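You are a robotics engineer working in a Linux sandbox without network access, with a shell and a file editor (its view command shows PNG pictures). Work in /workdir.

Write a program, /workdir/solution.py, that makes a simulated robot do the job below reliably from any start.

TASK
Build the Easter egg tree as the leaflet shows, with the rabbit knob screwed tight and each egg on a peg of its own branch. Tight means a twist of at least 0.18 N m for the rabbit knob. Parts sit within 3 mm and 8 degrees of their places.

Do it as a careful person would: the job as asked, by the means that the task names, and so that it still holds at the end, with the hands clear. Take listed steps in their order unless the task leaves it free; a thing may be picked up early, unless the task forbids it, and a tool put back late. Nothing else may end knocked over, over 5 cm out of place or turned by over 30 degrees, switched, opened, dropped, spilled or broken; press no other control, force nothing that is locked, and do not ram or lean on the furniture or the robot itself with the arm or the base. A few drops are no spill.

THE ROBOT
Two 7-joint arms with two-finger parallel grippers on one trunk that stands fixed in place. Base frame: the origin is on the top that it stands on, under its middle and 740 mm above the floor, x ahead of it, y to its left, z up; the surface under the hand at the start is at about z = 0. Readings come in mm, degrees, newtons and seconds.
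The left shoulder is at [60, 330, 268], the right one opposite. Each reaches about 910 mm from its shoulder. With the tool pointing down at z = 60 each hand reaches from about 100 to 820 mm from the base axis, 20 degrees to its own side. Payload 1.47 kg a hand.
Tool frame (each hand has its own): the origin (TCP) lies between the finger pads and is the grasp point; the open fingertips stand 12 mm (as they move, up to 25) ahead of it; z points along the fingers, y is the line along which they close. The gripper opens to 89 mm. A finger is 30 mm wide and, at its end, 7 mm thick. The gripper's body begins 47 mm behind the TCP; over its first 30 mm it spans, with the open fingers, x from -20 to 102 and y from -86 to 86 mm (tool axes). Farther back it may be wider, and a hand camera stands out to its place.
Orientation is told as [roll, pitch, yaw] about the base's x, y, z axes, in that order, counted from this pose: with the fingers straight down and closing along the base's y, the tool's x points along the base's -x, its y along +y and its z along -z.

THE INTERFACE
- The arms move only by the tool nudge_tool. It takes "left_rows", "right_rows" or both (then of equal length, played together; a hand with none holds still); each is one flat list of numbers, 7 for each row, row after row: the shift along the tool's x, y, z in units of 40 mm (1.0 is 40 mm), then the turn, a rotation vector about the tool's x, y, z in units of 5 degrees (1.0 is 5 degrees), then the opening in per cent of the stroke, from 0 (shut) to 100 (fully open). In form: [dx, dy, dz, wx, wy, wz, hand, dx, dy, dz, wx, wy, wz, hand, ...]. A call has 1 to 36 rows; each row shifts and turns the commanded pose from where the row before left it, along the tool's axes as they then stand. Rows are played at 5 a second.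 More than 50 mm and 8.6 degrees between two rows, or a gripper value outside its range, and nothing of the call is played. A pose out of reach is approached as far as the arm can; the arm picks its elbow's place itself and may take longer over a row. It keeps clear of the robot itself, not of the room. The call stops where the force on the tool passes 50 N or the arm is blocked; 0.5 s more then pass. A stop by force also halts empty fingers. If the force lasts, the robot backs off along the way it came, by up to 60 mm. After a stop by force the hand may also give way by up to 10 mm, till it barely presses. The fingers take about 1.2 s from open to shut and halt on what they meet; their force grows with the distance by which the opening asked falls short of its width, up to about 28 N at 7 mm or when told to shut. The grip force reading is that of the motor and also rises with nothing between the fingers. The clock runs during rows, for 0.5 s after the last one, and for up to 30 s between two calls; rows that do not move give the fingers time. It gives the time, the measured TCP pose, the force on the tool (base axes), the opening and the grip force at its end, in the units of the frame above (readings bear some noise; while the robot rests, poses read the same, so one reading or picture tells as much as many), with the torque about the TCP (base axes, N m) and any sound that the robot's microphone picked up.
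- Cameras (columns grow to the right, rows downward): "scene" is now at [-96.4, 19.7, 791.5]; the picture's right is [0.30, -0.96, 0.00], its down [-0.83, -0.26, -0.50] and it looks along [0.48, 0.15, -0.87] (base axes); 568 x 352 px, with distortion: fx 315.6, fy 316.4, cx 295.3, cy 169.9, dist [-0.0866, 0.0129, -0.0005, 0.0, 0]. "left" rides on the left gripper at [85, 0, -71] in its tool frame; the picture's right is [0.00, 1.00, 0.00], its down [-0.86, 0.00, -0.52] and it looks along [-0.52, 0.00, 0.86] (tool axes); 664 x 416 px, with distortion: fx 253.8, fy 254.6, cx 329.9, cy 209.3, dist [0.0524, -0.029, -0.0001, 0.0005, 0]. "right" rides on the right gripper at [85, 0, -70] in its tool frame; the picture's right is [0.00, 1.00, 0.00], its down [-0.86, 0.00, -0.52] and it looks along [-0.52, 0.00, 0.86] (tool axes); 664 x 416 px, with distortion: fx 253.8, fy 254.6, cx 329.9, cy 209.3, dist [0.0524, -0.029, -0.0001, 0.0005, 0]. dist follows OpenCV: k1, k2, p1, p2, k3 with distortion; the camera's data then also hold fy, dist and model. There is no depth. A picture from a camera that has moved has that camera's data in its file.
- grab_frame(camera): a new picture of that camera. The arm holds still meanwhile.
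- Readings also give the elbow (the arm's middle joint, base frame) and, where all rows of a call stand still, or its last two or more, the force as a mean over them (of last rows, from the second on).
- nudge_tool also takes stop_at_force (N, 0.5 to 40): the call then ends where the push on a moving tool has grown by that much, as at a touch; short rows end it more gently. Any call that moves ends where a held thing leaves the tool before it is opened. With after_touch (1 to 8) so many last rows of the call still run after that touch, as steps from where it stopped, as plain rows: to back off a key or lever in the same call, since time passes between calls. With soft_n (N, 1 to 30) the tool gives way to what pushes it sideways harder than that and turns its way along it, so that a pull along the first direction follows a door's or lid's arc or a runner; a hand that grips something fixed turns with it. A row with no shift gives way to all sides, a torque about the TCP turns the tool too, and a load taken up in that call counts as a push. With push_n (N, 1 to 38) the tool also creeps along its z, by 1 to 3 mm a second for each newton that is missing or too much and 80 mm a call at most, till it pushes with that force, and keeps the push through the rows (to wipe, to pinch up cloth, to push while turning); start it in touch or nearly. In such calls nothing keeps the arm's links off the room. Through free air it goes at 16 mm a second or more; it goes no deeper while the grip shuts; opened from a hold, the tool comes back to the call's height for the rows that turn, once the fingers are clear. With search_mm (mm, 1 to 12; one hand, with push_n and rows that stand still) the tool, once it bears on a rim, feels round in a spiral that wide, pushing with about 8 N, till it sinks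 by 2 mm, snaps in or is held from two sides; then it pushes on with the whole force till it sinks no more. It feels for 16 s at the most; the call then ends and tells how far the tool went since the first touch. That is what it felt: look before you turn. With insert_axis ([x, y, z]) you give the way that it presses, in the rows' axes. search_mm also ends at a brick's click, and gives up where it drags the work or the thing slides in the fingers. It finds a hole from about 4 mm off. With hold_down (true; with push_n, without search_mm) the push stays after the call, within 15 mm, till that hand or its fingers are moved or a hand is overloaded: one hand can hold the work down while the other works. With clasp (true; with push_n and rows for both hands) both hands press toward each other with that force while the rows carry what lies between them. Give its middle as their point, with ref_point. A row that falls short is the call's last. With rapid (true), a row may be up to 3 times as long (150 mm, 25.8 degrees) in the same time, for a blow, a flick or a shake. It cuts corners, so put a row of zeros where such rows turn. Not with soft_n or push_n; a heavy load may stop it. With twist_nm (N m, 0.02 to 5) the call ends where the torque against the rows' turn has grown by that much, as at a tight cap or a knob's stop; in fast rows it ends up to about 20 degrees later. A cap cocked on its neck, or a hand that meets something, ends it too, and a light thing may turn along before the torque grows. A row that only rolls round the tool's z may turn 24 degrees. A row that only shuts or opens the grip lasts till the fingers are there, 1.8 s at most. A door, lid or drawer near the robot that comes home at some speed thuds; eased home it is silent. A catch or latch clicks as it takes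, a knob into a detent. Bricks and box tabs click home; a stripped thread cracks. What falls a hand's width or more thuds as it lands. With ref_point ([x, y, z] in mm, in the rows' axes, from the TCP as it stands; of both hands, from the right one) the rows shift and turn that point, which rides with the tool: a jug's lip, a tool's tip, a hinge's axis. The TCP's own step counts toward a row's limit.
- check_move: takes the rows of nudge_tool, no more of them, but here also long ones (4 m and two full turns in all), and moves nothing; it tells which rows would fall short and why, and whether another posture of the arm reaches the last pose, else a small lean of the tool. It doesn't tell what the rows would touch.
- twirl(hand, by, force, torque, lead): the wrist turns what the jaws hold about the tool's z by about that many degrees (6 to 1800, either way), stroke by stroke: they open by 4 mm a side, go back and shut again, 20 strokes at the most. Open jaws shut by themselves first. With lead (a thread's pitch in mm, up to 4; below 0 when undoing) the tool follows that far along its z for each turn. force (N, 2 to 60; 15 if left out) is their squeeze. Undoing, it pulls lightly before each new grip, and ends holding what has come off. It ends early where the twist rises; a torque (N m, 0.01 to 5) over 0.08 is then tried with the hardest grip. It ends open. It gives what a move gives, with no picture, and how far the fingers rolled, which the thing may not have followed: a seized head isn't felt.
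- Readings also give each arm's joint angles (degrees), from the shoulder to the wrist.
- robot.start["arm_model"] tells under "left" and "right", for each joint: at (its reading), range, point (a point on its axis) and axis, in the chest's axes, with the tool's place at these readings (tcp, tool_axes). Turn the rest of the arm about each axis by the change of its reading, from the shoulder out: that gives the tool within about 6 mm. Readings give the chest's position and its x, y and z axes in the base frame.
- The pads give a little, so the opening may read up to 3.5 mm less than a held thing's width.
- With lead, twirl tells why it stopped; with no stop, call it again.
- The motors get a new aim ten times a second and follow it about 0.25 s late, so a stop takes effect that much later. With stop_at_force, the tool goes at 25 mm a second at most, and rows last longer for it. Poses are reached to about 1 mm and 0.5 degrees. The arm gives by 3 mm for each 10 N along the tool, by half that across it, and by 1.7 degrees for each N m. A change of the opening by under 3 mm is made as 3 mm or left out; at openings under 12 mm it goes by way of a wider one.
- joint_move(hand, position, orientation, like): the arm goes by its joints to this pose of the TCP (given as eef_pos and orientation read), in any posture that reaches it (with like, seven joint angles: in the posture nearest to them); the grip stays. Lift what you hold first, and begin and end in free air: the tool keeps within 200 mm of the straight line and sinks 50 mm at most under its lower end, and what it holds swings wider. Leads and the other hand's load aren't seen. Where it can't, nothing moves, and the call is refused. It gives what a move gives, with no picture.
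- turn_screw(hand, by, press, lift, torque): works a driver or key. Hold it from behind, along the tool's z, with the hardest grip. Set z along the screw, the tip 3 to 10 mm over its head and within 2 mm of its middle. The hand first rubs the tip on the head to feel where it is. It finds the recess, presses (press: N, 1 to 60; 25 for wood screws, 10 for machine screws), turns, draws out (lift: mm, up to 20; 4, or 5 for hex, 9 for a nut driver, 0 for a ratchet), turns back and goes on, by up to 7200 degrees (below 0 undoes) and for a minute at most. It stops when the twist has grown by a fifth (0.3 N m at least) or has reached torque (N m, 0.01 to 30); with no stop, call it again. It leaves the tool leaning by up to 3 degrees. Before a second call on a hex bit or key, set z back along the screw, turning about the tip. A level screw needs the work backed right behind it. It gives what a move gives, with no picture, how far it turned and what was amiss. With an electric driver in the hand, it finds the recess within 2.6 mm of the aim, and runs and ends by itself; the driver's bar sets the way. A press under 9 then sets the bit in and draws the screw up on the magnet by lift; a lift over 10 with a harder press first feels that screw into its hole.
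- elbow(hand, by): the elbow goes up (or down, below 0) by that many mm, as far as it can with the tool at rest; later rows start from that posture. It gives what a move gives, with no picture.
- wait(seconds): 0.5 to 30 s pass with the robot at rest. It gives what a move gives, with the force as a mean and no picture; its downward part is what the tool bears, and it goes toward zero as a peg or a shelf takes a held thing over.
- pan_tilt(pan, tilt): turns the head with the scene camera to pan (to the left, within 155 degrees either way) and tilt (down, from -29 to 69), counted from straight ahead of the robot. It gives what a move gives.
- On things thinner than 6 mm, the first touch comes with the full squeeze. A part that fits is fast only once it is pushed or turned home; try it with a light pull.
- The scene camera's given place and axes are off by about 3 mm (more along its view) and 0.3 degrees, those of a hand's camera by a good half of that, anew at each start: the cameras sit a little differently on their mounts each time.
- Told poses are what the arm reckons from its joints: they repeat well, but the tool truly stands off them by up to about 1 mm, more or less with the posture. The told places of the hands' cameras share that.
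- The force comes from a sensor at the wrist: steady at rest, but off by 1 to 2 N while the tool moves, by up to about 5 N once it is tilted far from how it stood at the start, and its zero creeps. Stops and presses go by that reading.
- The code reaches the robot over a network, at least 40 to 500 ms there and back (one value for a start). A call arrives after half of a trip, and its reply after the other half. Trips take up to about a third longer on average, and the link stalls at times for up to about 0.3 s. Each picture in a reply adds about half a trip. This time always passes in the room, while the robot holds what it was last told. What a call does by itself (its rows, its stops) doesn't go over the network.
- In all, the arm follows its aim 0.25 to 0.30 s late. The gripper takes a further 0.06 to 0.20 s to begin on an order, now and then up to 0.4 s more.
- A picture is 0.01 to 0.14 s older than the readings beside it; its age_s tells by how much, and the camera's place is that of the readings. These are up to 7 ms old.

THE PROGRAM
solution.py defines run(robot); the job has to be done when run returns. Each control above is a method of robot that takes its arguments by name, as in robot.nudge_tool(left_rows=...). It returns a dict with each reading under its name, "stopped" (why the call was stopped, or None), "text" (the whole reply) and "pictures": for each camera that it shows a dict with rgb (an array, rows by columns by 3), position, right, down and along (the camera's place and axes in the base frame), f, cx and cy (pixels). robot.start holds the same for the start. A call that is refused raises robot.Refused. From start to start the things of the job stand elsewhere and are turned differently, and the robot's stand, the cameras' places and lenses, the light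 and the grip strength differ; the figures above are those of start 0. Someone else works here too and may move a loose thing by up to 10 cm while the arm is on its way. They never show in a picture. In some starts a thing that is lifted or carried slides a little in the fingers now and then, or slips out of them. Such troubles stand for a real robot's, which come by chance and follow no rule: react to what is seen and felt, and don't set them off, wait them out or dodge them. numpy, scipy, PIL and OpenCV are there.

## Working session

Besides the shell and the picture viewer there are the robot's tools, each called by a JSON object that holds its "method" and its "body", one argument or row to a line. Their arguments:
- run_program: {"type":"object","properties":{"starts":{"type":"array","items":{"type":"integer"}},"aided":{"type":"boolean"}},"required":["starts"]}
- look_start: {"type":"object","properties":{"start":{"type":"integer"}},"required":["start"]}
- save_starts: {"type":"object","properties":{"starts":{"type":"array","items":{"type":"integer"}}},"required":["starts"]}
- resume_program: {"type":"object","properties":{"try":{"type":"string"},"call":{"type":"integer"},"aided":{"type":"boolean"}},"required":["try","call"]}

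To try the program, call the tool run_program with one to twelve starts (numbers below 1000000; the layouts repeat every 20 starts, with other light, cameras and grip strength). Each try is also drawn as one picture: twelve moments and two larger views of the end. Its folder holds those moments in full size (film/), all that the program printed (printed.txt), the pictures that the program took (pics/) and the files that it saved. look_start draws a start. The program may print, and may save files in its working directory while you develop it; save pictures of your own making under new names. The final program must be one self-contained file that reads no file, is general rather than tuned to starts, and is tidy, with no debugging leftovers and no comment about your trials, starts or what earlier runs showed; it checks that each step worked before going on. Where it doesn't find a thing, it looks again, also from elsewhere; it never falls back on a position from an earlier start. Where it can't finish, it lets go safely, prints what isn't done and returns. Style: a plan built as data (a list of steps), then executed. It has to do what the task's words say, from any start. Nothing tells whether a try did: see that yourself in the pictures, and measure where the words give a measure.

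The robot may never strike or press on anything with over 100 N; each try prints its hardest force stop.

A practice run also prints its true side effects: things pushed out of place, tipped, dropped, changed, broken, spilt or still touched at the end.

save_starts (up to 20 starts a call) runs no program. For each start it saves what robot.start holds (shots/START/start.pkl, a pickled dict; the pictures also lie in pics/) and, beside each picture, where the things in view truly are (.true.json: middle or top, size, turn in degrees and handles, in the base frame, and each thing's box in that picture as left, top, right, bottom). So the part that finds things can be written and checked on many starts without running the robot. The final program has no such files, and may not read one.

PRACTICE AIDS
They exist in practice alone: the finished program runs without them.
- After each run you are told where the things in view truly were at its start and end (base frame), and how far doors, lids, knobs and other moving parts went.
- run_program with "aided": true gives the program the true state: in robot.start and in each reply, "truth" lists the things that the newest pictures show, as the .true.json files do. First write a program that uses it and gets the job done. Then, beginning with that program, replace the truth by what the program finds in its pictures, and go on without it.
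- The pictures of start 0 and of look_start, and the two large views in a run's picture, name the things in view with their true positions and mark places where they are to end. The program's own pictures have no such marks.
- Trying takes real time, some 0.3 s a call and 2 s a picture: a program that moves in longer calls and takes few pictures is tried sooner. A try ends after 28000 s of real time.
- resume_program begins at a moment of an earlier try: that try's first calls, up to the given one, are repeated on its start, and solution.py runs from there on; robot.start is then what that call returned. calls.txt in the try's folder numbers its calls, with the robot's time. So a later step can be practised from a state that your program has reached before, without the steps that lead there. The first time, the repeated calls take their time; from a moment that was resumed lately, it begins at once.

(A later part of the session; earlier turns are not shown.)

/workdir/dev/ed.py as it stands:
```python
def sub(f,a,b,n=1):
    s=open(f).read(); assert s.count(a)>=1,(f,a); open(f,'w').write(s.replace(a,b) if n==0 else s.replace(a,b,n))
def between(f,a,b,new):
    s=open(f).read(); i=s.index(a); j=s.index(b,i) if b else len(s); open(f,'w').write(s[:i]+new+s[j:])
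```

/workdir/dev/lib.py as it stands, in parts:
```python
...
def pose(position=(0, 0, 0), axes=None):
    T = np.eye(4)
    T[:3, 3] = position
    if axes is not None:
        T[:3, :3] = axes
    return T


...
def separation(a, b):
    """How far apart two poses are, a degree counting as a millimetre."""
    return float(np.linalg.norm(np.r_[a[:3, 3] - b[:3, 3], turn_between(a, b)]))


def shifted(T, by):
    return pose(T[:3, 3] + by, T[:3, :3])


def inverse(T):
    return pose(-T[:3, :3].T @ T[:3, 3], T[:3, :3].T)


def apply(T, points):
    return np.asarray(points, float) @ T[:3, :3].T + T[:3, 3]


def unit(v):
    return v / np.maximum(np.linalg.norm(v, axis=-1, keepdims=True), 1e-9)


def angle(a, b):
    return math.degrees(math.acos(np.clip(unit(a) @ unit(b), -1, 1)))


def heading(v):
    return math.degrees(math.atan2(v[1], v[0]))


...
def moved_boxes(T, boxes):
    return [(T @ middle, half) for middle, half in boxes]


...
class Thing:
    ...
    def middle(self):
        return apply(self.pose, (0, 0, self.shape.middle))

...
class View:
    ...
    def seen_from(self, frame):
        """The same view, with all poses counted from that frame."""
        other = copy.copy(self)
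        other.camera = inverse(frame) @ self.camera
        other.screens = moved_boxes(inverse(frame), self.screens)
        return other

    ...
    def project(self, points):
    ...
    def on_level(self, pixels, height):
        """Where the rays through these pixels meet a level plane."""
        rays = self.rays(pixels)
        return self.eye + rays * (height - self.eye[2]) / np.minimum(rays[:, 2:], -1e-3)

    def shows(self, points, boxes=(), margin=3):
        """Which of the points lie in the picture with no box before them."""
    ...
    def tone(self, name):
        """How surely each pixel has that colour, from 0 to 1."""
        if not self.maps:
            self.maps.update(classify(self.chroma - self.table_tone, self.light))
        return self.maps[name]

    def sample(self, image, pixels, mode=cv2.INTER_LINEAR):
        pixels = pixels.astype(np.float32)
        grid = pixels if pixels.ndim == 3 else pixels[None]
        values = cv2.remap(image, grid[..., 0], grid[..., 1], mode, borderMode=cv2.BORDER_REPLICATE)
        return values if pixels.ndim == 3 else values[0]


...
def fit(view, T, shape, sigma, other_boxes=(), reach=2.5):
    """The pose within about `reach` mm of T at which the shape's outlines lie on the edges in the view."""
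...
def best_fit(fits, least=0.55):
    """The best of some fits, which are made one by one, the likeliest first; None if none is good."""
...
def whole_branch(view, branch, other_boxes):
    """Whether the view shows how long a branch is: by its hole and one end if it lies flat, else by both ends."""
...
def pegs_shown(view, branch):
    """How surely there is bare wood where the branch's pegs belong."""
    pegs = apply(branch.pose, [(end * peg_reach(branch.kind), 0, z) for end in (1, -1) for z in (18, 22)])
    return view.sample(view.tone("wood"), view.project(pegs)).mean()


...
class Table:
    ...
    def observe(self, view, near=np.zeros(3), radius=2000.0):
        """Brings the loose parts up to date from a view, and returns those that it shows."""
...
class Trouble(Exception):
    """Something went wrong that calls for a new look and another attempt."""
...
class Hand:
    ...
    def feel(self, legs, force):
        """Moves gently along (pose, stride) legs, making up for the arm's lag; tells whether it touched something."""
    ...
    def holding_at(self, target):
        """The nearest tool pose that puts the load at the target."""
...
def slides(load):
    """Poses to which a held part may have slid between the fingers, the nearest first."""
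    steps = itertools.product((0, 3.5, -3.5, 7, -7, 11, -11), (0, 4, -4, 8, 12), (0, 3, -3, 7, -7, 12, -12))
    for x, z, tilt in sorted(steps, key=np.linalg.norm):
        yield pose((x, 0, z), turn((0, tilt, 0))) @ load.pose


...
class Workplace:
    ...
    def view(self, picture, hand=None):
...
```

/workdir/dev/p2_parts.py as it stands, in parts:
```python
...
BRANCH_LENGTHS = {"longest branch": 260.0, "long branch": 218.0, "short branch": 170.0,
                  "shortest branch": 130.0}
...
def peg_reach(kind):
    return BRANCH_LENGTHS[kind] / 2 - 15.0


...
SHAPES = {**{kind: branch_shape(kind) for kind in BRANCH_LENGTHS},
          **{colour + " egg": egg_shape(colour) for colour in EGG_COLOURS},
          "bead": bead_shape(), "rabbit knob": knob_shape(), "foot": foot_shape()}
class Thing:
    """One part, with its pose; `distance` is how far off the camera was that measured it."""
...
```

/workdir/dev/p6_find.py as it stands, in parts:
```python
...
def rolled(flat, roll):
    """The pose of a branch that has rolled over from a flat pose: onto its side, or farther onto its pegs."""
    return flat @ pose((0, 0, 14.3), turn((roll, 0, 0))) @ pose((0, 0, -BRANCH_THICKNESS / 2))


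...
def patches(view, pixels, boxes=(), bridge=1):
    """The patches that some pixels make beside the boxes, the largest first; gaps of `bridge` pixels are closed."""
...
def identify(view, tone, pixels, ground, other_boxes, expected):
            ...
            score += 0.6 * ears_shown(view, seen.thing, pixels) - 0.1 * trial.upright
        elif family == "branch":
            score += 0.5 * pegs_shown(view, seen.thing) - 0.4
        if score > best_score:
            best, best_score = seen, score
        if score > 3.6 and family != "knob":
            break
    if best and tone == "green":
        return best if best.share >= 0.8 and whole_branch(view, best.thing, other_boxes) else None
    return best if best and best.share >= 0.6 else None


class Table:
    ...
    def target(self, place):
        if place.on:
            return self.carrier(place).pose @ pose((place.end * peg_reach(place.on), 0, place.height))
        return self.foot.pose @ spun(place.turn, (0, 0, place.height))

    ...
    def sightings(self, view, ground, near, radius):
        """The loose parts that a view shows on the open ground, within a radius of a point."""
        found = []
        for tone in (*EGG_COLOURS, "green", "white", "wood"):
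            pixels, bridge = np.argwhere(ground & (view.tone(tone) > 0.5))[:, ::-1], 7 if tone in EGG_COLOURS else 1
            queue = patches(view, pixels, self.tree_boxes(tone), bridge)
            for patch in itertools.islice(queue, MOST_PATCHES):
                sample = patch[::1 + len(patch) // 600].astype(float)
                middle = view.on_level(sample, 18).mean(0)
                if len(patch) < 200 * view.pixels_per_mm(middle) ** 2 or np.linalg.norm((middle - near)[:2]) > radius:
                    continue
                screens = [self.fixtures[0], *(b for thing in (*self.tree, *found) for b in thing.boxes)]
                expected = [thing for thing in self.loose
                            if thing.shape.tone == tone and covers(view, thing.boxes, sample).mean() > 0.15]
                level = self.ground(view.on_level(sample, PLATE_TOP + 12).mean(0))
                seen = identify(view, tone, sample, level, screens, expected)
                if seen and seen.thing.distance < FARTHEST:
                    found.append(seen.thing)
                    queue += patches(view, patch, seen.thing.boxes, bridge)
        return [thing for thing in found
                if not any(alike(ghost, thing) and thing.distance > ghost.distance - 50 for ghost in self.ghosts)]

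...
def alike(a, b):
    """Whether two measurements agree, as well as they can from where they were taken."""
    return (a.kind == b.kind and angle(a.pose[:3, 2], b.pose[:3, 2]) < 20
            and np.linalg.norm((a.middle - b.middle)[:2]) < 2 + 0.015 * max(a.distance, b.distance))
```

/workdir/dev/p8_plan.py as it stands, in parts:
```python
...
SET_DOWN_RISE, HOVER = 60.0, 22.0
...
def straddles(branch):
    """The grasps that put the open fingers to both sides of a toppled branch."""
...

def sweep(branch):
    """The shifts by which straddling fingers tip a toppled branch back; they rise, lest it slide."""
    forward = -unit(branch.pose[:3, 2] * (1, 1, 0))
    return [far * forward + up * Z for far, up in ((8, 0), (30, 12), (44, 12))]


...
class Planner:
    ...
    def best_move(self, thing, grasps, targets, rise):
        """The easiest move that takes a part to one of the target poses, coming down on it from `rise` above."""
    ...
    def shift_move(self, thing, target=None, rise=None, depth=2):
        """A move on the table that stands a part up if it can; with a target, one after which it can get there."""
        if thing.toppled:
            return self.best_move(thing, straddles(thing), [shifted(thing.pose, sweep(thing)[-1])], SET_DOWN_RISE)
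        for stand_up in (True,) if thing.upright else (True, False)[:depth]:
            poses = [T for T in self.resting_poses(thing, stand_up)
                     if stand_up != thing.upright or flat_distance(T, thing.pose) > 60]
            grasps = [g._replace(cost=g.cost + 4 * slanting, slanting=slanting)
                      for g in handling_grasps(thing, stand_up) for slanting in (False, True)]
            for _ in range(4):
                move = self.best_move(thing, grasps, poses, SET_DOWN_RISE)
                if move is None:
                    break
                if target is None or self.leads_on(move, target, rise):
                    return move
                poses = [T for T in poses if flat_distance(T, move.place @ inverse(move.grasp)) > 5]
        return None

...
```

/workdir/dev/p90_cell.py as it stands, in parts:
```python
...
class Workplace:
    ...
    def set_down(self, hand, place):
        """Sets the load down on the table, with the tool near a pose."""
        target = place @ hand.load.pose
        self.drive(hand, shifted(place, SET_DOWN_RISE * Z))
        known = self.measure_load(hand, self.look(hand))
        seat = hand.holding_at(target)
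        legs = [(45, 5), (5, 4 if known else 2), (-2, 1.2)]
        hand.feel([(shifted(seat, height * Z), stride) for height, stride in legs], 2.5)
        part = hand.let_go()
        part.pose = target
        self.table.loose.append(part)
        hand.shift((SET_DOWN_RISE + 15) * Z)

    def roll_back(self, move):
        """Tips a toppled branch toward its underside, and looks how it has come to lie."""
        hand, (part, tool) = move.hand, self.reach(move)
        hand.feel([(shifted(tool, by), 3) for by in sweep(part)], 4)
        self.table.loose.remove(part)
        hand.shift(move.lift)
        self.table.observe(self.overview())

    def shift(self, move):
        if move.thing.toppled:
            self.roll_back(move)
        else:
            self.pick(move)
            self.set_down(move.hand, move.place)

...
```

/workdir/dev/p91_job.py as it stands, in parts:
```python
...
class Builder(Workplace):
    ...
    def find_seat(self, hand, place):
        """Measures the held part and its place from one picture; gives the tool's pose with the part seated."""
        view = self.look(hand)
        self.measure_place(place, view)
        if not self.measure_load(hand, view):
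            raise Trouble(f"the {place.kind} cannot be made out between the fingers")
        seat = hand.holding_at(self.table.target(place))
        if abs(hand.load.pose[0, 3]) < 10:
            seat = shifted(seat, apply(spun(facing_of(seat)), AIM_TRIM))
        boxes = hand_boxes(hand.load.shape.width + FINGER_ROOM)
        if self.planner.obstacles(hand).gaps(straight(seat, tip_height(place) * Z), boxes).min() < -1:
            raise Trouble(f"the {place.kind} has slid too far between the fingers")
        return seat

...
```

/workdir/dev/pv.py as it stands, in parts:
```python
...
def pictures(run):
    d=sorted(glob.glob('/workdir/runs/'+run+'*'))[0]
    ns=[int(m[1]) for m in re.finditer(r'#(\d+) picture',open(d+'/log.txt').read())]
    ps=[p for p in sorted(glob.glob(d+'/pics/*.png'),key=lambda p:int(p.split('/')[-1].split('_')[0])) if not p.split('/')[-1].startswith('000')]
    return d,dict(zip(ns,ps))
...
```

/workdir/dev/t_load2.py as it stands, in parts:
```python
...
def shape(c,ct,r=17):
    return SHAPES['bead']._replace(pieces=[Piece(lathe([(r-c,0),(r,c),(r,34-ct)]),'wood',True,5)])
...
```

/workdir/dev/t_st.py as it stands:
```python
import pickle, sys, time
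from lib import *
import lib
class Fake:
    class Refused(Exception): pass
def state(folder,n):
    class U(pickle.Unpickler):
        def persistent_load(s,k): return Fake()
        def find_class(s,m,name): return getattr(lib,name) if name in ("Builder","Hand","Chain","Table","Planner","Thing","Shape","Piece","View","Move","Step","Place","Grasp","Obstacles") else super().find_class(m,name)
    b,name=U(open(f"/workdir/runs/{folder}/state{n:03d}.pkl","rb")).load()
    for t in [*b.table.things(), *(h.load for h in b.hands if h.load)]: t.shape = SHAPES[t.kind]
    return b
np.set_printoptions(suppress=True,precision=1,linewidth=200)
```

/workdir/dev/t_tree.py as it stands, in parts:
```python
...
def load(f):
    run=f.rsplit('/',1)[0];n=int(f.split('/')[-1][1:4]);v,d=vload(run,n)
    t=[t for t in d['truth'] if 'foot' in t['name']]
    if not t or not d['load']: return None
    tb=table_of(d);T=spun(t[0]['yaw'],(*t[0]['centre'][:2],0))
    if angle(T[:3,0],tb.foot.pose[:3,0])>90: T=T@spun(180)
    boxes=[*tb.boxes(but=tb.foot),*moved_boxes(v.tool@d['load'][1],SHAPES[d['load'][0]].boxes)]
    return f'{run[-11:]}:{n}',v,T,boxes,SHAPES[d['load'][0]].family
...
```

View /workdir/pics/z.png

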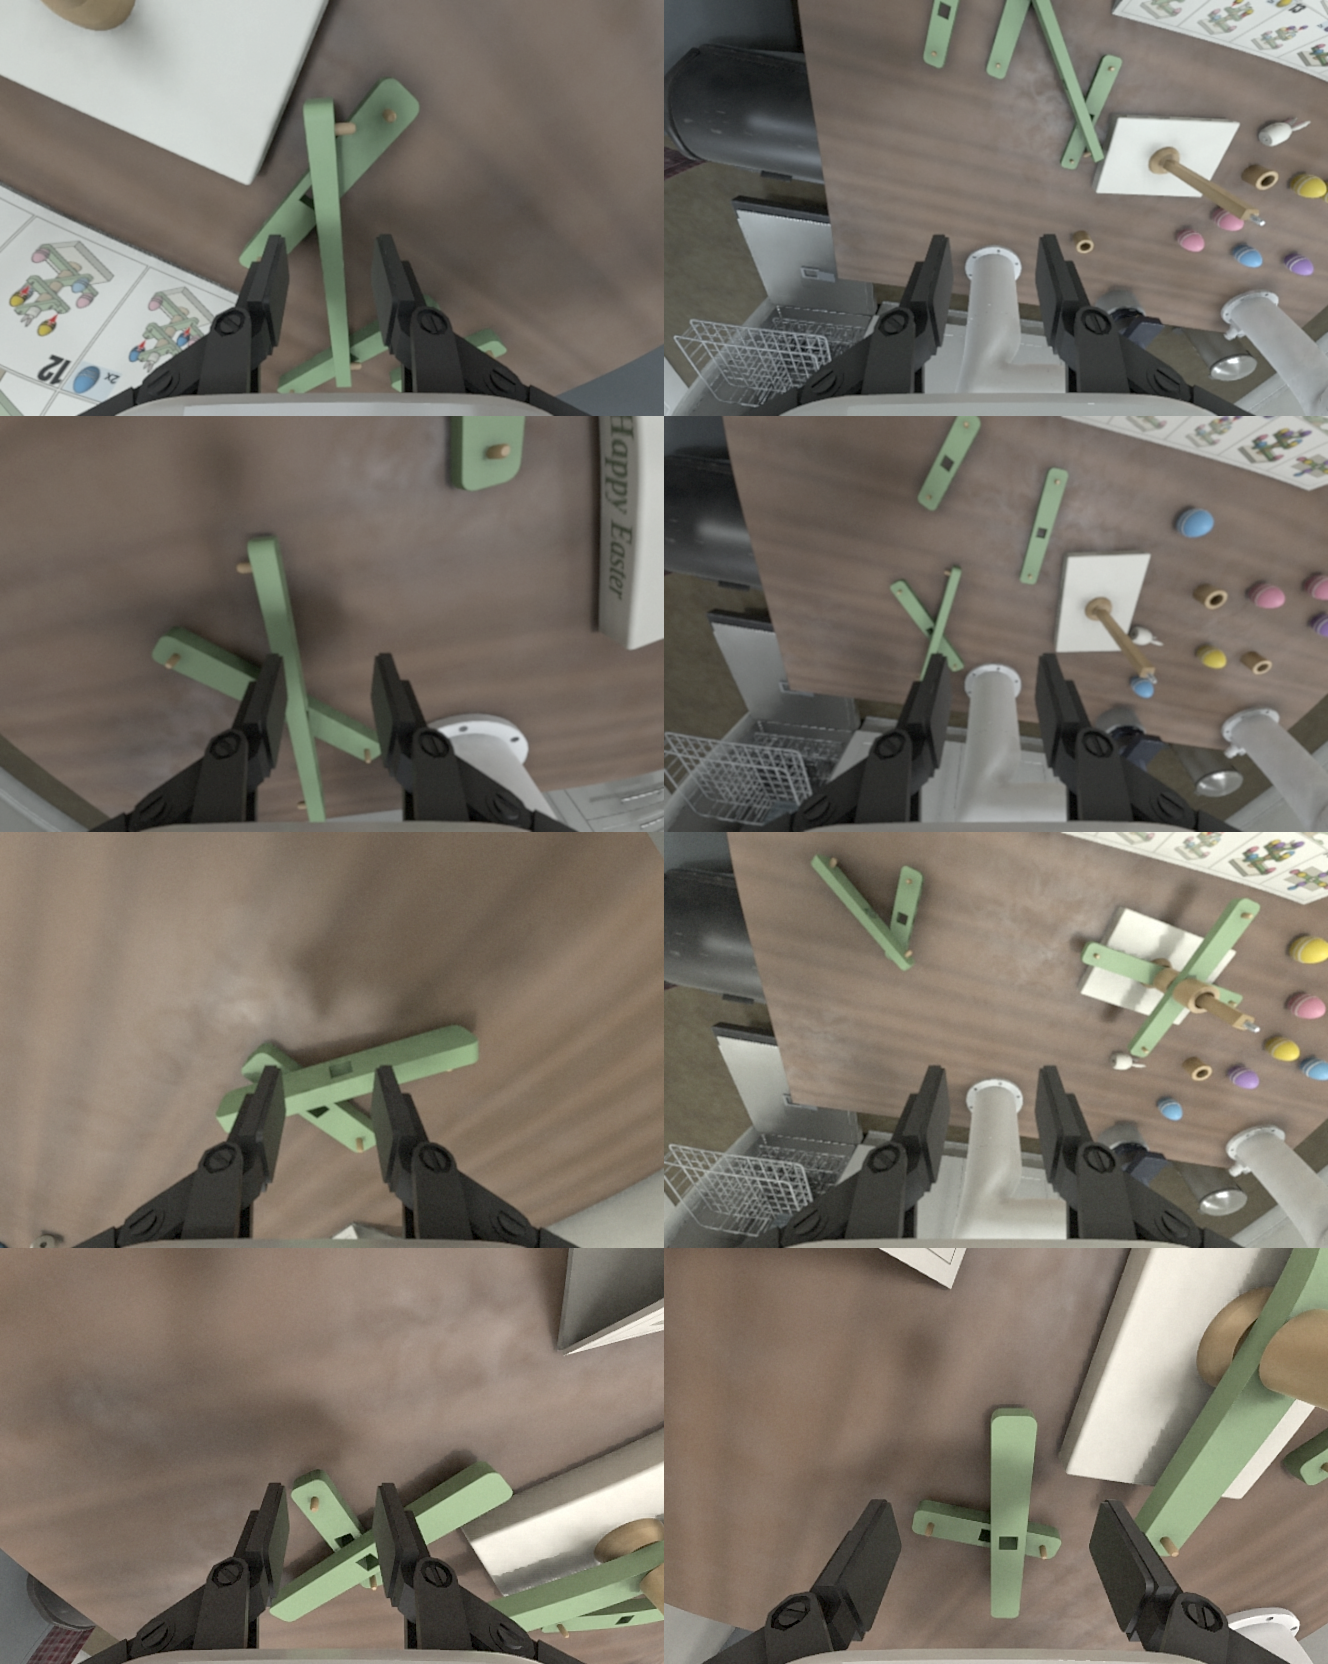

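```bash
cd /workdir/dev; cat > t_prop3.py <<'E'
from pv import *
import lib
def why(run,n,k):
    v,tb,s=view(run,n);tr={x['name']:x for x in s['truth']}.get(k)
    print('=====',run,n,tr and (np.round(tr['centre']),tr['tilt'],tr['yaw']))
    tb.loose=[t for t in tb.loose if t.kind!=k];tb.ghosts=[]
    m0,i0=lib.measure,lib.identify;log=[]
    def m(t,*a):
        r=m0(t,*a)
        if t.shape.family=='branch':
            x=r.thing;log.append((r.support+r.contrast,f"   {t.kind} from {t.middle.round()} -> {x.middle.round()} yaw={heading(x.pose[:3,0]):.0f} tilt={angle(x.pose[:3,2],Z):.0f} s={r.support:.2f} c={r.contrast:.2f} sh={r.share:.2f} pegs={pegs_shown(v,x):.2f} whole={whole_branch(v,x,a[1])}",t.kind))
        return r
    def i(view,tone,pixels,*a):
        log.clear();r=i0(view,tone,pixels,*a)
        if tone=='green':
            print(' patch',len(pixels),view.on_level(pixels,10).mean(0).round(),'->',r and r.thing.kind,len(log),Counter(l[2] for l in log))
            for l in sorted([l for l in log if l[2]==k],reverse=True)[:3]: print(l[1])
        return r
    lib.measure,lib.identify=m,i
    try: tb.observe(v)
    finally: lib.measure,lib.identify=m0,i0
if __name__=='__main__':
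    for j in (('035_start28',40,'longest branch'),('035_start28',48,'longest branch'),('035_start28',54,'longest branch'),('035_start0',299,'short branch'),('035_start0',305,'short branch'),('035_start27',52,'longest branch'),('035_start27',64,'longest branch'),('035_start25',96,'long branch'),('035_start24',99,'long branch')): why(*j)
E
head -5 t_st.py; timeout 300 python3 t_prop3.py
```

```text
import pickle, sys, time
from lib import *
import lib
class Fake:
    class Refused(Exception): pass
===== 035_start28 40 (array([193., 469.,  28.]), 85, 172.0)
 patch 397 [395. 316.  10.] -> short branch 1 Counter({'short branch': 1})
 patch 304 [455. 470.  10.] -> shortest branch 1 Counter({'shortest branch': 1})
===== 035_start28 48 (array([193., 469.,  28.]), 85, 172.0)
 patch 583 [411. 324.  10.] -> short branch 1 Counter({'short branch': 1})
 patch 594 [466. 476.  10.] -> shortest branch 1 Counter({'shortest branch': 1})
 patch 549 [246. 486.  10.] -> None 85 Counter({'short branch': 42, 'shortest branch': 42, 'long branch': 1})
===== 035_start28 54 (array([193., 469.,  28.]), 85, 172.0)
 patch 597 [196. 471.  10.] -> long branch 70 Counter({'longest branch': 42, 'long branch': 28})
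   longest branch from [190. 454.  14.] -> [190. 460.  14.] yaw=175 tilt=125 s=0.98 c=0.71 sh=0.99 pegs=0.00 whole=False
   longest branch from [183. 455.  14.] -> [190. 460.  14.] yaw=175 tilt=125 s=0.98 c=0.70 sh=0.99 pegs=0.00 whole=False
   longest branch from [192. 459.  26.] -> [192. 463.  26.] yaw=172 tilt=90 s=0.89 c=0.78 sh=0.96 pegs=0.03 whole=False
 patch 520 [462. 479.  10.] -> shortest branch 1 Counter({'shortest branch': 1})
 patch 582 [407. 327.  10.] -> short branch 1 Counter({'short branch': 1})
 patch 577 [251. 450.  10.] -> None 28 Counter({'short branch': 14, 'shortest branch': 14})
 patch 509 [ 92. 464.  10.] -> None 0 Counter()
===== 035_start0 299 (array([392., 582.,  25.]), 86, 49.0)
 patch 541 [399. 572.  10.] -> shortest branch 85 Counter({'shortest branch': 43, 'short branch': 42})
   short branch from [393. 584.  26.] -> [389. 585.  27.] yaw=49 tilt=90 s=0.80 c=0.84 sh=1.00 pegs=0.04 whole=True
   short branch from [393. 585.  26.] -> [389. 585.  27.] yaw=49 tilt=90 s=0.80 c=0.84 sh=1.00 pegs=0.04 whole=True
   short branch from [394. 585.  26.] -> [389. 585.  27.] yaw=49 tilt=90 s=0.80 c=0.83 sh=1.00 pegs=0.04 whole=True
 patch 488 [405. 612.  10.] -> None 14 Counter({'shortest branch': 14})
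 patch 80 [329. 530.  10.] -> None 0 Counter()
===== 035_start0 305 (array([392., 582.,  25.]), 86, 49.0)
 patch 520 [397. 572.  10.] -> shortest branch 85 Counter({'shortest branch': 43, 'short branch': 42})
   short branch from [390. 591.  26.] -> [391. 585.  25.] yaw=48 tilt=90 s=0.96 c=0.73 sh=1.00 pegs=0.00 whole=True
   short branch from [391. 592.  26.] -> [390. 584.  25.] yaw=49 tilt=90 s=0.89 c=0.80 sh=1.00 pegs=0.98 whole=True
   short branch from [390. 591.  26.] -> [390. 584.  25.] yaw=49 tilt=90 s=0.88 c=0.80 sh=1.00 pegs=0.98 whole=True
 patch 559 [401. 615.  10.] -> None 14 Counter({'shortest branch': 14})
===== 035_start27 52 (array([451., 306.,  28.]), 90, -139.0)
 patch 592 [501. 338.  10.] -> long branch 16 Counter({'long branch': 15, 'short branch': 1})
 patch 591 [501. 490.  10.] -> shortest branch 1 Counter({'shortest branch': 1})
 patch 593 [457. 288.  10.] -> None 43 Counter({'longest branch': 42, 'short branch': 1})
   longest branch from [453. 292.  26.] -> [455. 303.  25.] yaw=41 tilt=90 s=0.98 c=0.69 sh=0.96 pegs=0.00 whole=False
   longest branch from [460. 298.  26.] -> [458. 306.  26.] yaw=40 tilt=90 s=0.95 c=0.67 sh=0.96 pegs=0.00 whole=False
   longest branch from [466. 292.  14.] -> [461. 296.  14.] yaw=41 tilt=125 s=0.97 c=0.63 sh=0.96 pegs=0.00 whole=False
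===== 035_start27 64 (array([451., 306.,  28.]), 90, -139.0)
 patch 599 [462. 309.  10.] -> long branch 25 Counter({'short branch': 15, 'shortest branch': 9, 'long branch': 1})
 patch 552 [492. 489.  10.] -> shortest branch 1 Counter({'shortest branch': 1})
 patch 554 [426. 268.  10.] -> None 85 Counter({'longest branch': 42, 'long branch': 42, 'short branch': 1})
   longest branch from [442. 286.  14.] -> [448. 292.  14.] yaw=41 tilt=90 s=0.84 c=0.75 sh=0.99 pegs=0.01 whole=False
   longest branch from [445. 288.  14.] -> [448. 292.  14.] yaw=41 tilt=90 s=0.84 c=0.75 sh=0.99 pegs=0.01 whole=False
   longest branch from [448. 290.  14.] -> [452. 295.  14.] yaw=41 tilt=90 s=0.82 c=0.74 sh=0.98 pegs=0.01 whole=False
===== 035_start25 96 (array([422., 303.,  16.]), 180, 118.0)
 patch 573 [432. 296.  10.] -> shortest branch 85 Counter({'longest branch': 42, 'long branch': 42, 'shortest branch': 1})
   long branch from [417. 307.  19.] -> [422. 302.  22.] yaw=118 tilt=0 s=0.87 c=0.89 sh=1.00 pegs=0.03 whole=True
   long branch from [421. 300.  19.] -> [422. 302.  22.] yaw=118 tilt=0 s=0.87 c=0.89 sh=1.00 pegs=0.03 whole=True
   long branch from [417. 306.  19.] -> [422. 302.  22.] yaw=118 tilt=0 s=0.87 c=0.89 sh=1.00 pegs=0.03 whole=True
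 patch 448 [263. 139.  10.] -> None 1 Counter({'short branch': 1})
 patch 561 [453. 243.  10.] -> None 0 Counter()
 patch 478 [381. 376.  10.] -> None 5 Counter({'shortest branch': 5})
===== 035_start24 99 (array([393., 263.,  16.]), 176, 29.0)
 patch 594 [398. 268.  10.] -> None 85 Counter({'longest branch': 42, 'long branch': 42, 'short branch': 1})
   long branch from [385. 262.  19.] -> [393. 264.  21.] yaw=29 tilt=2 s=0.88 c=0.81 sh=1.00 pegs=0.00 whole=True
   long branch from [394. 266.  19.] -> [393. 264.  21.] yaw=29 tilt=1 s=0.87 c=0.80 sh=1.00 pegs=0.00 whole=True
   long branch from [384. 261.  19.] -> [393. 264.  21.] yaw=29 tilt=1 s=0.87 c=0.80 sh=1.00 pegs=0.00 whole=True
 patch 565 [378. 377.  10.] -> shortest branch 1 Counter({'shortest branch': 1})
```

```bash
cd /workdir/dev; cat > t_pegs.py <<'E'
from pv import *
import os, multiprocessing as mp
def one(f):
    run=f.split('/')[-2];n=int(f.split('/')[-1][1:4]);s=pickle.load(open(f,'rb'))
    if not s['load'] or 'branch' not in s['load'][0]: return None
    v,tb,s=view(run+'/' if False else run,n)
    k,T=s['load'];own=v.seen_from(s['tool']);shape=SHAPES[k];load=Thing(k,T)
    boxes=moved_boxes(inverse(s['tool']),tb.boxes())
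    fits=(fit(own,P,shape,(3,.5,1.5,.5,1.5,.5),boxes) for P in slides(load))
    found=best_fit((x._replace(support=x.support-.012*separation(x.pose,T)) for x in fits),.42)
    if not found: return f'{run} {n} {k} nofit'
    b=Thing(k,s['tool']@found.pose)
    pegs=apply(b.pose,[(e*peg_reach(k),0,z) for e in (1,-1) for z in (18,22)])
    w=v.sample(v.tone('wood'),v.project(pegs));g=v.sample(v.tone('green'),v.project(pegs));sh=v.shows(pegs,tb.boxes())
    tr=[t for t in s['truth'] if t['name']==k]
    return f"{pegs_shown(v,b):.2f} {run} {n} {k} off={T[0,3]:.0f} s={found.support:.2f} wood={w.round(2)} green={g.round(2)} shows={sh*1} tilt={tr[0]['tilt'] if tr else None}"
if __name__=='__main__':
    fs=sorted(f for p in ('031','033','035') for f in glob.glob(f'/workdir/runs/{p}*/v*.pkl'))
    with mp.Pool(2) as p: R=sorted(r for r in p.map(one,fs,8) if r)
    print(len(R));print('\n'.join(R[:30]))
E
sed -i "s#d=sorted(glob.glob('/workdir/runs/'+run+'\*'))\[0\]#d=sorted(glob.glob('/workdir/runs/'+run+'*'),key=len)[0]#" pv.py; timeout 550 python3 t_pegs.py
```

```text
159
0.00 035_start24 114 long branch off=-75 s=0.74 wood=[0. 0. 0. 0.] green=[1. 1. 0. 0.] shows=[1 1 0 0] tilt=178
0.50 031_start60 113 short branch off=-42 s=0.86 wood=[1. 1. 0. 0.] green=[0. 0. 0. 0.] shows=[1 1 1 0] tilt=None
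0.50 031_start60 18 longest branch off=-76 s=0.90 wood=[1. 1. 0. 0.] green=[0. 0. 0. 0.] shows=[1 1 0 0] tilt=None
0.50 031_start60 56 long branch off=-76 s=0.94 wood=[1. 1. 0. 0.] green=[0. 0. 0. 0.] shows=[1 1 0 0] tilt=None
0.50 031_start61 15 longest branch off=-75 s=0.92 wood=[1. 1. 0. 0.] green=[0. 0. 1. 1.] shows=[1 1 0 0] tilt=None
0.50 031_start61 51 long branch off=-76 s=0.93 wood=[1. 1. 0. 0.] green=[0. 0. 1. 1.] shows=[1 1 0 0] tilt=None
0.50 031_start62 105 longest branch off=-77 s=0.77 wood=[1. 1. 0. 0.] green=[0. 0. 0. 0.] shows=[1 1 0 0] tilt=None
0.50 031_start62 113 longest branch off=-77 s=0.79 wood=[1. 1. 0. 0.] green=[0. 0. 0. 0.] shows=[1 1 0 0] tilt=None
0.50 031_start62 121 longest branch off=-77 s=0.79 wood=[1. 1. 0. 0.] green=[0. 0. 0. 0.] shows=[1 1 0 0] tilt=None
0.50 031_start62 129 longest branch off=-77 s=0.78 wood=[1. 1. 0. 0.] green=[0. 0. 0. 0.] shows=[1 1 0 0] tilt=None
0.50 031_start62 137 longest branch off=-77 s=0.76 wood=[1. 1. 0. 0.] green=[0. 0. 0. 0.] shows=[1 1 0 0] tilt=None
0.50 031_start62 145 longest branch off=-76 s=0.84 wood=[1. 1. 0. 0.] green=[0. 0. 0. 0.] shows=[1 1 0 0] tilt=None
0.50 031_start62 153 longest branch off=-76 s=0.80 wood=[1. 1. 0. 0.] green=[0. 0. 0. 0.] shows=[1 1 0 0] tilt=None
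0.50 031_start62 155 longest branch off=-76 s=0.88 wood=[1. 1. 0. 0.] green=[0. 0. 0. 0.] shows=[1 1 0 0] tilt=None
0.50 031_start62 178 longest branch off=-77 s=0.89 wood=[1. 1. 0. 0.] green=[0. 0. 1. 1.] shows=[1 1 0 0] tilt=None
0.50 031_start62 217 long branch off=-76 s=0.91 wood=[1. 1. 0. 0.] green=[0. 0. 1. 1.] shows=[1 1 0 0] tilt=None
0.50 031_start62 32 longest branch off=-76 s=0.80 wood=[1. 1. 0. 0.] green=[0. 0. 0. 0.] shows=[1 1 0 0] tilt=None
0.50 031_start62 40 longest branch off=-76 s=0.81 wood=[1. 1. 0. 0.] green=[0. 0. 0. 0.] shows=[1 1 0 0] tilt=None
0.50 031_start62 48 longest branch off=-75 s=0.83 wood=[1. 1. 0. 0.] green=[0. 0. 0. 0.] shows=[1 1 0 0] tilt=None
0.50 031_start62 56 longest branch off=-75 s=0.80 wood=[1. 1. 0. 0.] green=[0. 0. 0. 0.] shows=[1 1 0 0] tilt=None
0.50 031_start62 64 longest branch off=-75 s=0.81 wood=[1. 1. 0. 0.] green=[0. 0. 0. 0.] shows=[1 1 0 0] tilt=None
0.50 031_start62 72 longest branch off=-75 s=0.80 wood=[1. 1. 0. 0.] green=[0. 0. 0. 0.] shows=[1 1 0 0] tilt=None
0.50 031_start62 80 longest branch off=-75 s=0.82 wood=[1. 1. 0. 0.] green=[0. 0. 0. 0.] shows=[1 1 0 0] tilt=None
0.50 031_start62 82 longest branch off=-75 s=0.91 wood=[1. 1. 0. 0.] green=[0. 0. 0. 0.] shows=[1 1 0 0] tilt=None
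0.50 031_start63 15 longest branch off=-77 s=0.96 wood=[1. 1. 0. 0.] green=[0. 0. 0. 0.] shows=[1 1 0 0] tilt=None
0.50 031_start63 51 long branch off=-75 s=0.84 wood=[1. 1. 0. 0.] green=[0. 0. 0. 0.] shows=[1 1 0 0] tilt=None
0.50 031_start64 15 longest branch off=-76 s=0.91 wood=[1. 1. 0. 0.] green=[0. 0. 0. 0.] shows=[1 1 0 0] tilt=None
0.50 031_start64 54 long branch off=-76 s=0.88 wood=[1. 1. 0. 0.] green=[0. 0. 0. 0.] shows=[1 1 0 0] tilt=None
0.50 031_start65 15 longest branch off=-76 s=0.87 wood=[1. 1. 0. 0.] green=[0. 0. 0. 0.] shows=[1 1 0 0] tilt=None
0.50 031_start65 51 long branch off=-76 s=0.83 wood=[1. 1. 0. 0.] green=[0. 0. 0. 0.] shows=[1 1 0 0] tilt=None
```

```bash
cd /workdir/dev; cat > /tmp/e.py <<'E'
from ed import *
sub('p8_plan.py','''def sweep(branch):
    """The shifts by which straddling fingers tip a toppled branch back; they rise, lest it slide."""
    forward = -unit(branch.pose[:3, 2] * (1, 1, 0))
''','''def sweep(T):
    """The shifts by which straddling fingers tip a branch back from a toppled pose; they rise, lest it slide."""
    forward = -unit(T[:3, 2] * (1, 1, 0))
''')
sub('p8_plan.py','''            return self.best_move(thing, straddles(thing), [shifted(thing.pose, sweep(thing)[-1])], SET_DOWN_RISE)
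''','''            return self.best_move(thing, straddles(thing), [shifted(thing.pose, sweep(thing.pose)[-1])], SET_DOWN_RISE)
''')
sub('p90_cell.py','''        """Sets the load down on the table, with the tool near a pose."""''','''        """Sets the load down on the table, with the tool near a pose; a branch that stands on its pegs is tipped."""''')
sub('p90_cell.py','''        self.table.loose.append(part)
        hand.shift((SET_DOWN_RISE + 15) * Z)
''','''        self.table.loose.append(part)
        if part.shape.family == "branch" and hand.tool[2, 3] > seat[2, 3] + 4:
            hand.feel([(shifted(hand.aim, by), 3) for by in sweep(rolled(target, 125))], 4)
        hand.shift((SET_DOWN_RISE + 15) * Z)
''')
sub('p90_cell.py','for by in sweep(part)]','for by in sweep(part.pose)]')
sub('p91_job.py','''        seat = hand.holding_at(self.table.target(place))
''','''        if place.kind in BRANCH_LENGTHS and pegs_shown(view.seen_from(hand.tool), hand.load) < 0.15:
            raise Trouble(f"the {place.kind} is upside down")
        seat = hand.holding_at(self.table.target(place))
''')
sub('p6_find.py','''        return best if best.share >= 0.8 and whole_branch(view, best.thing, other_boxes) else None
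''','''        known = any(alike(old, best.thing) for old in expected) or whole_branch(view, best.thing, other_boxes)
        return best if best.share >= 0.8 and known else None
''')
sub('p6_find.py','''                    queue += patches(view, patch, seen.thing.boxes, bridge)
''','''                    rest = patches(view, patch, seen.thing.boxes, bridge)
                    queue += [np.concatenate(rest), *rest] if tone == "green" and len(rest) > 1 else rest
''')
E
PYTHONPATH=.:$PYTHONPATH python3 /tmp/e.py; sh build.sh; timeout 500 python3 t_prop2.py | cut -c1-260
```

```text
start27 34 left 4.5s vis=True [] | ['long', 'shortest', 'short']
start27 38 scene 3.7s vis=True [] | ['long', 'shortest', 'short']
start27 40 left 4.3s vis=True [] | ['long', 'shortest', 'short']
start27 43 right 0.9s vis=True [] | ['long', 'short', 'shortest']
start27 46 left 3.6s vis=True [] | ['long', 'shortest', 'short']
start27 49 right 0.9s vis=True [] | ['long', 'short', 'shortest']
start27 52 left 3.2s vis=True [] | ['long', 'shortest', 'short']
start27 55 right 1.9s vis=True [] | ['short', 'long', 'shortest']
start27 58 left 0.8s vis=True [] | ['short', 'long', 'shortest']
start27 61 right 0.7s vis=True [] | ['short', 'long', 'shortest']
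start27 64 left 4.3s vis=True [] | ['long', 'shortest', 'short']
start27 67 right 0.7s vis=True [] | ['short', 'long', 'shortest']
start27 70 left 4.6s vis=True [] | ['long', 'shortest', 'short']
start27 73 right 3.4s vis=True [] | ['long', 'shortest', 'short']
start27 76 left 2.5s vis=True [] | ['long', 'short', 'shortest']
start27 79 right 1.0s vis=True [] | ['long', 'short', 'shortest']
start27 82 left 3.3s vis=True [] | ['long', 'shortest', 'short']
start27 85 right 0.9s vis=True [] | ['long', 'shortest', 'short']
start28 36 left 1.3s vis=True [] | ['short', 'long', 'shortest']
start28 40 scene 0.8s vis=True [] | ['long', 'short', 'shortest']
start28 42 left 3.4s vis=True [] | ['long', 'shortest', 'short']
start28 45 right 0.8s vis=True [] | ['long', 'shortest', 'short']
start28 48 left 2.7s vis=True [] | ['long', 'short', 'shortest']
start28 51 right 0.8s vis=True [] | ['long', 'short', 'shortest']
start28 54 left 3.8s vis=True [] | ['long', 'shortest', 'short']
start28 57 right 0.9s vis=True [] | ['long', 'shortest', 'short']
start28 60 left 2.8s vis=True [] | ['shortest', 'short', 'long']
start28 63 right 2.4s vis=True [] | ['long', 'shortest', 'short']
start28 66 left 0.7s vis=True [] | ['long', 'shortest', 'short']
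start28 69 right 0.8s vis=False [] | ['long', 'shortest', 'short']
start28 72 left 1.3s vis=False [] | ['long', 'short', 'shortest']
start28 75 right 1.0s vis=True [] | ['long', 'short', 'shortest']
start28 78 left 3.2s vis=True ['longest branch d=615 z=24.7 tilt=90.0 pegs=0.00 err=[ -4.3 -14.6  -3.3] truetilt=85'] | ['long', 'short', 'shortest', 'longest']
start28 81 right 1.9s vis=True [] | ['long', 'short', 'shortest']
start28 84 left 1.7s vis=True [] | ['shortest', 'long', 'short']
start28 87 right 1.1s vis=True [] | ['long', 'shortest', 'short']
start0 293 left 2.4s vis=True [] | ['shortest']
start0 297 scene 0.6s vis=True [] | ['shortest']
start0 299 left 3.4s vis=True [] | ['shortest']
start0 302 right 0.9s vis=True [] | ['shortest']
start0 305 left 2.7s vis=True [] | ['shortest']
start0 308 right 0.8s vis=True [] | ['shortest']
start0 311 left 3.6s vis=True [] | ['shortest']
start0 314 right 1.0s vis=True [] | ['shortest']
start0 317 left 0.6s vis=True [] | ['shortest']
start0 320 right 1.2s vis=True [] | ['shortest']
start0 323 left 0.6s vis=True [] | ['shortest']
start0 326 right 0.6s vis=True [] | ['shortest']
start0 329 left 3.5s vis=True [] | ['shortest']
start24 91 left 1.9s vis=True ['long branch d=288 z=24.7 tilt=1.5 pegs=0.11 err=[-0.1  3.4 14.2] truetilt=176'] | ['short', 'long', 'shortest']
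start24 95 scene 2.2s vis=True ['long branch d=1188 z=7.0 tilt=0.0 pegs=0.00 err=[13.7  6.8 -3.5] truetilt=176'] | ['short', 'shortest', 'long']
start24 99 left 4.7s vis=True ['long branch d=281 z=20.8 tilt=1.5 pegs=0.00 err=[ 0.2  1.5 10.3] truetilt=176'] | ['short', 'shortest', 'long']
start24 100 left 3.8s vis=True ['long branch d=259 z=20.7 tilt=1.5 pegs=0.00 err=[ 0.2  1.5 10.2] truetilt=176'] | ['short', 'long', 'shortest']
start24 104 scene 3.0s vis=True ['long branch d=1178 z=7.0 tilt=0.0 pegs=0.00 err=[13.7  6.8 -3.5] truetilt=176'] | ['long', 'shortest', 'short']
start24 108 right 4.7s vis=True ['long branch d=290 z=21.6 tilt=1.5 pegs=0.00 err=[-0.2  0.2 11.1] truetilt=176'] | ['shortest', 'short', 'long']
start25 87 left 3.4s vis=True [] | ['short', 'shortest']
start25 91 scene 1.9s vis=True ['long branch d=1250 z=7.0 tilt=0.0 pegs=0.00 err=[12.9  2.2 -3.5] truetilt=180'] | ['long', 'short', 'shortest']
start25 95 left 4.1s vis=True ['long branch d=308 z=21.5 tilt=0.2 pegs=0.01 err=[ 0.4 -1.1 11. ] truetilt=180'] | ['short', 'shortest', 'long']
start25 96 left 3.9s vis=True ['long branch d=308 z=21.5 tilt=0.2 pegs=0.03 err=[ 0.4 -1.2 11. ] truetilt=180'] | ['short', 'shortest', 'long']
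start25 100 scene 1.9s vis=True ['long branch d=1252 z=7.0 tilt=0.0 pegs=0.00 err=[12.8  2.3 -3.5] truetilt=180'] | ['long', 'short', 'shortest']
```

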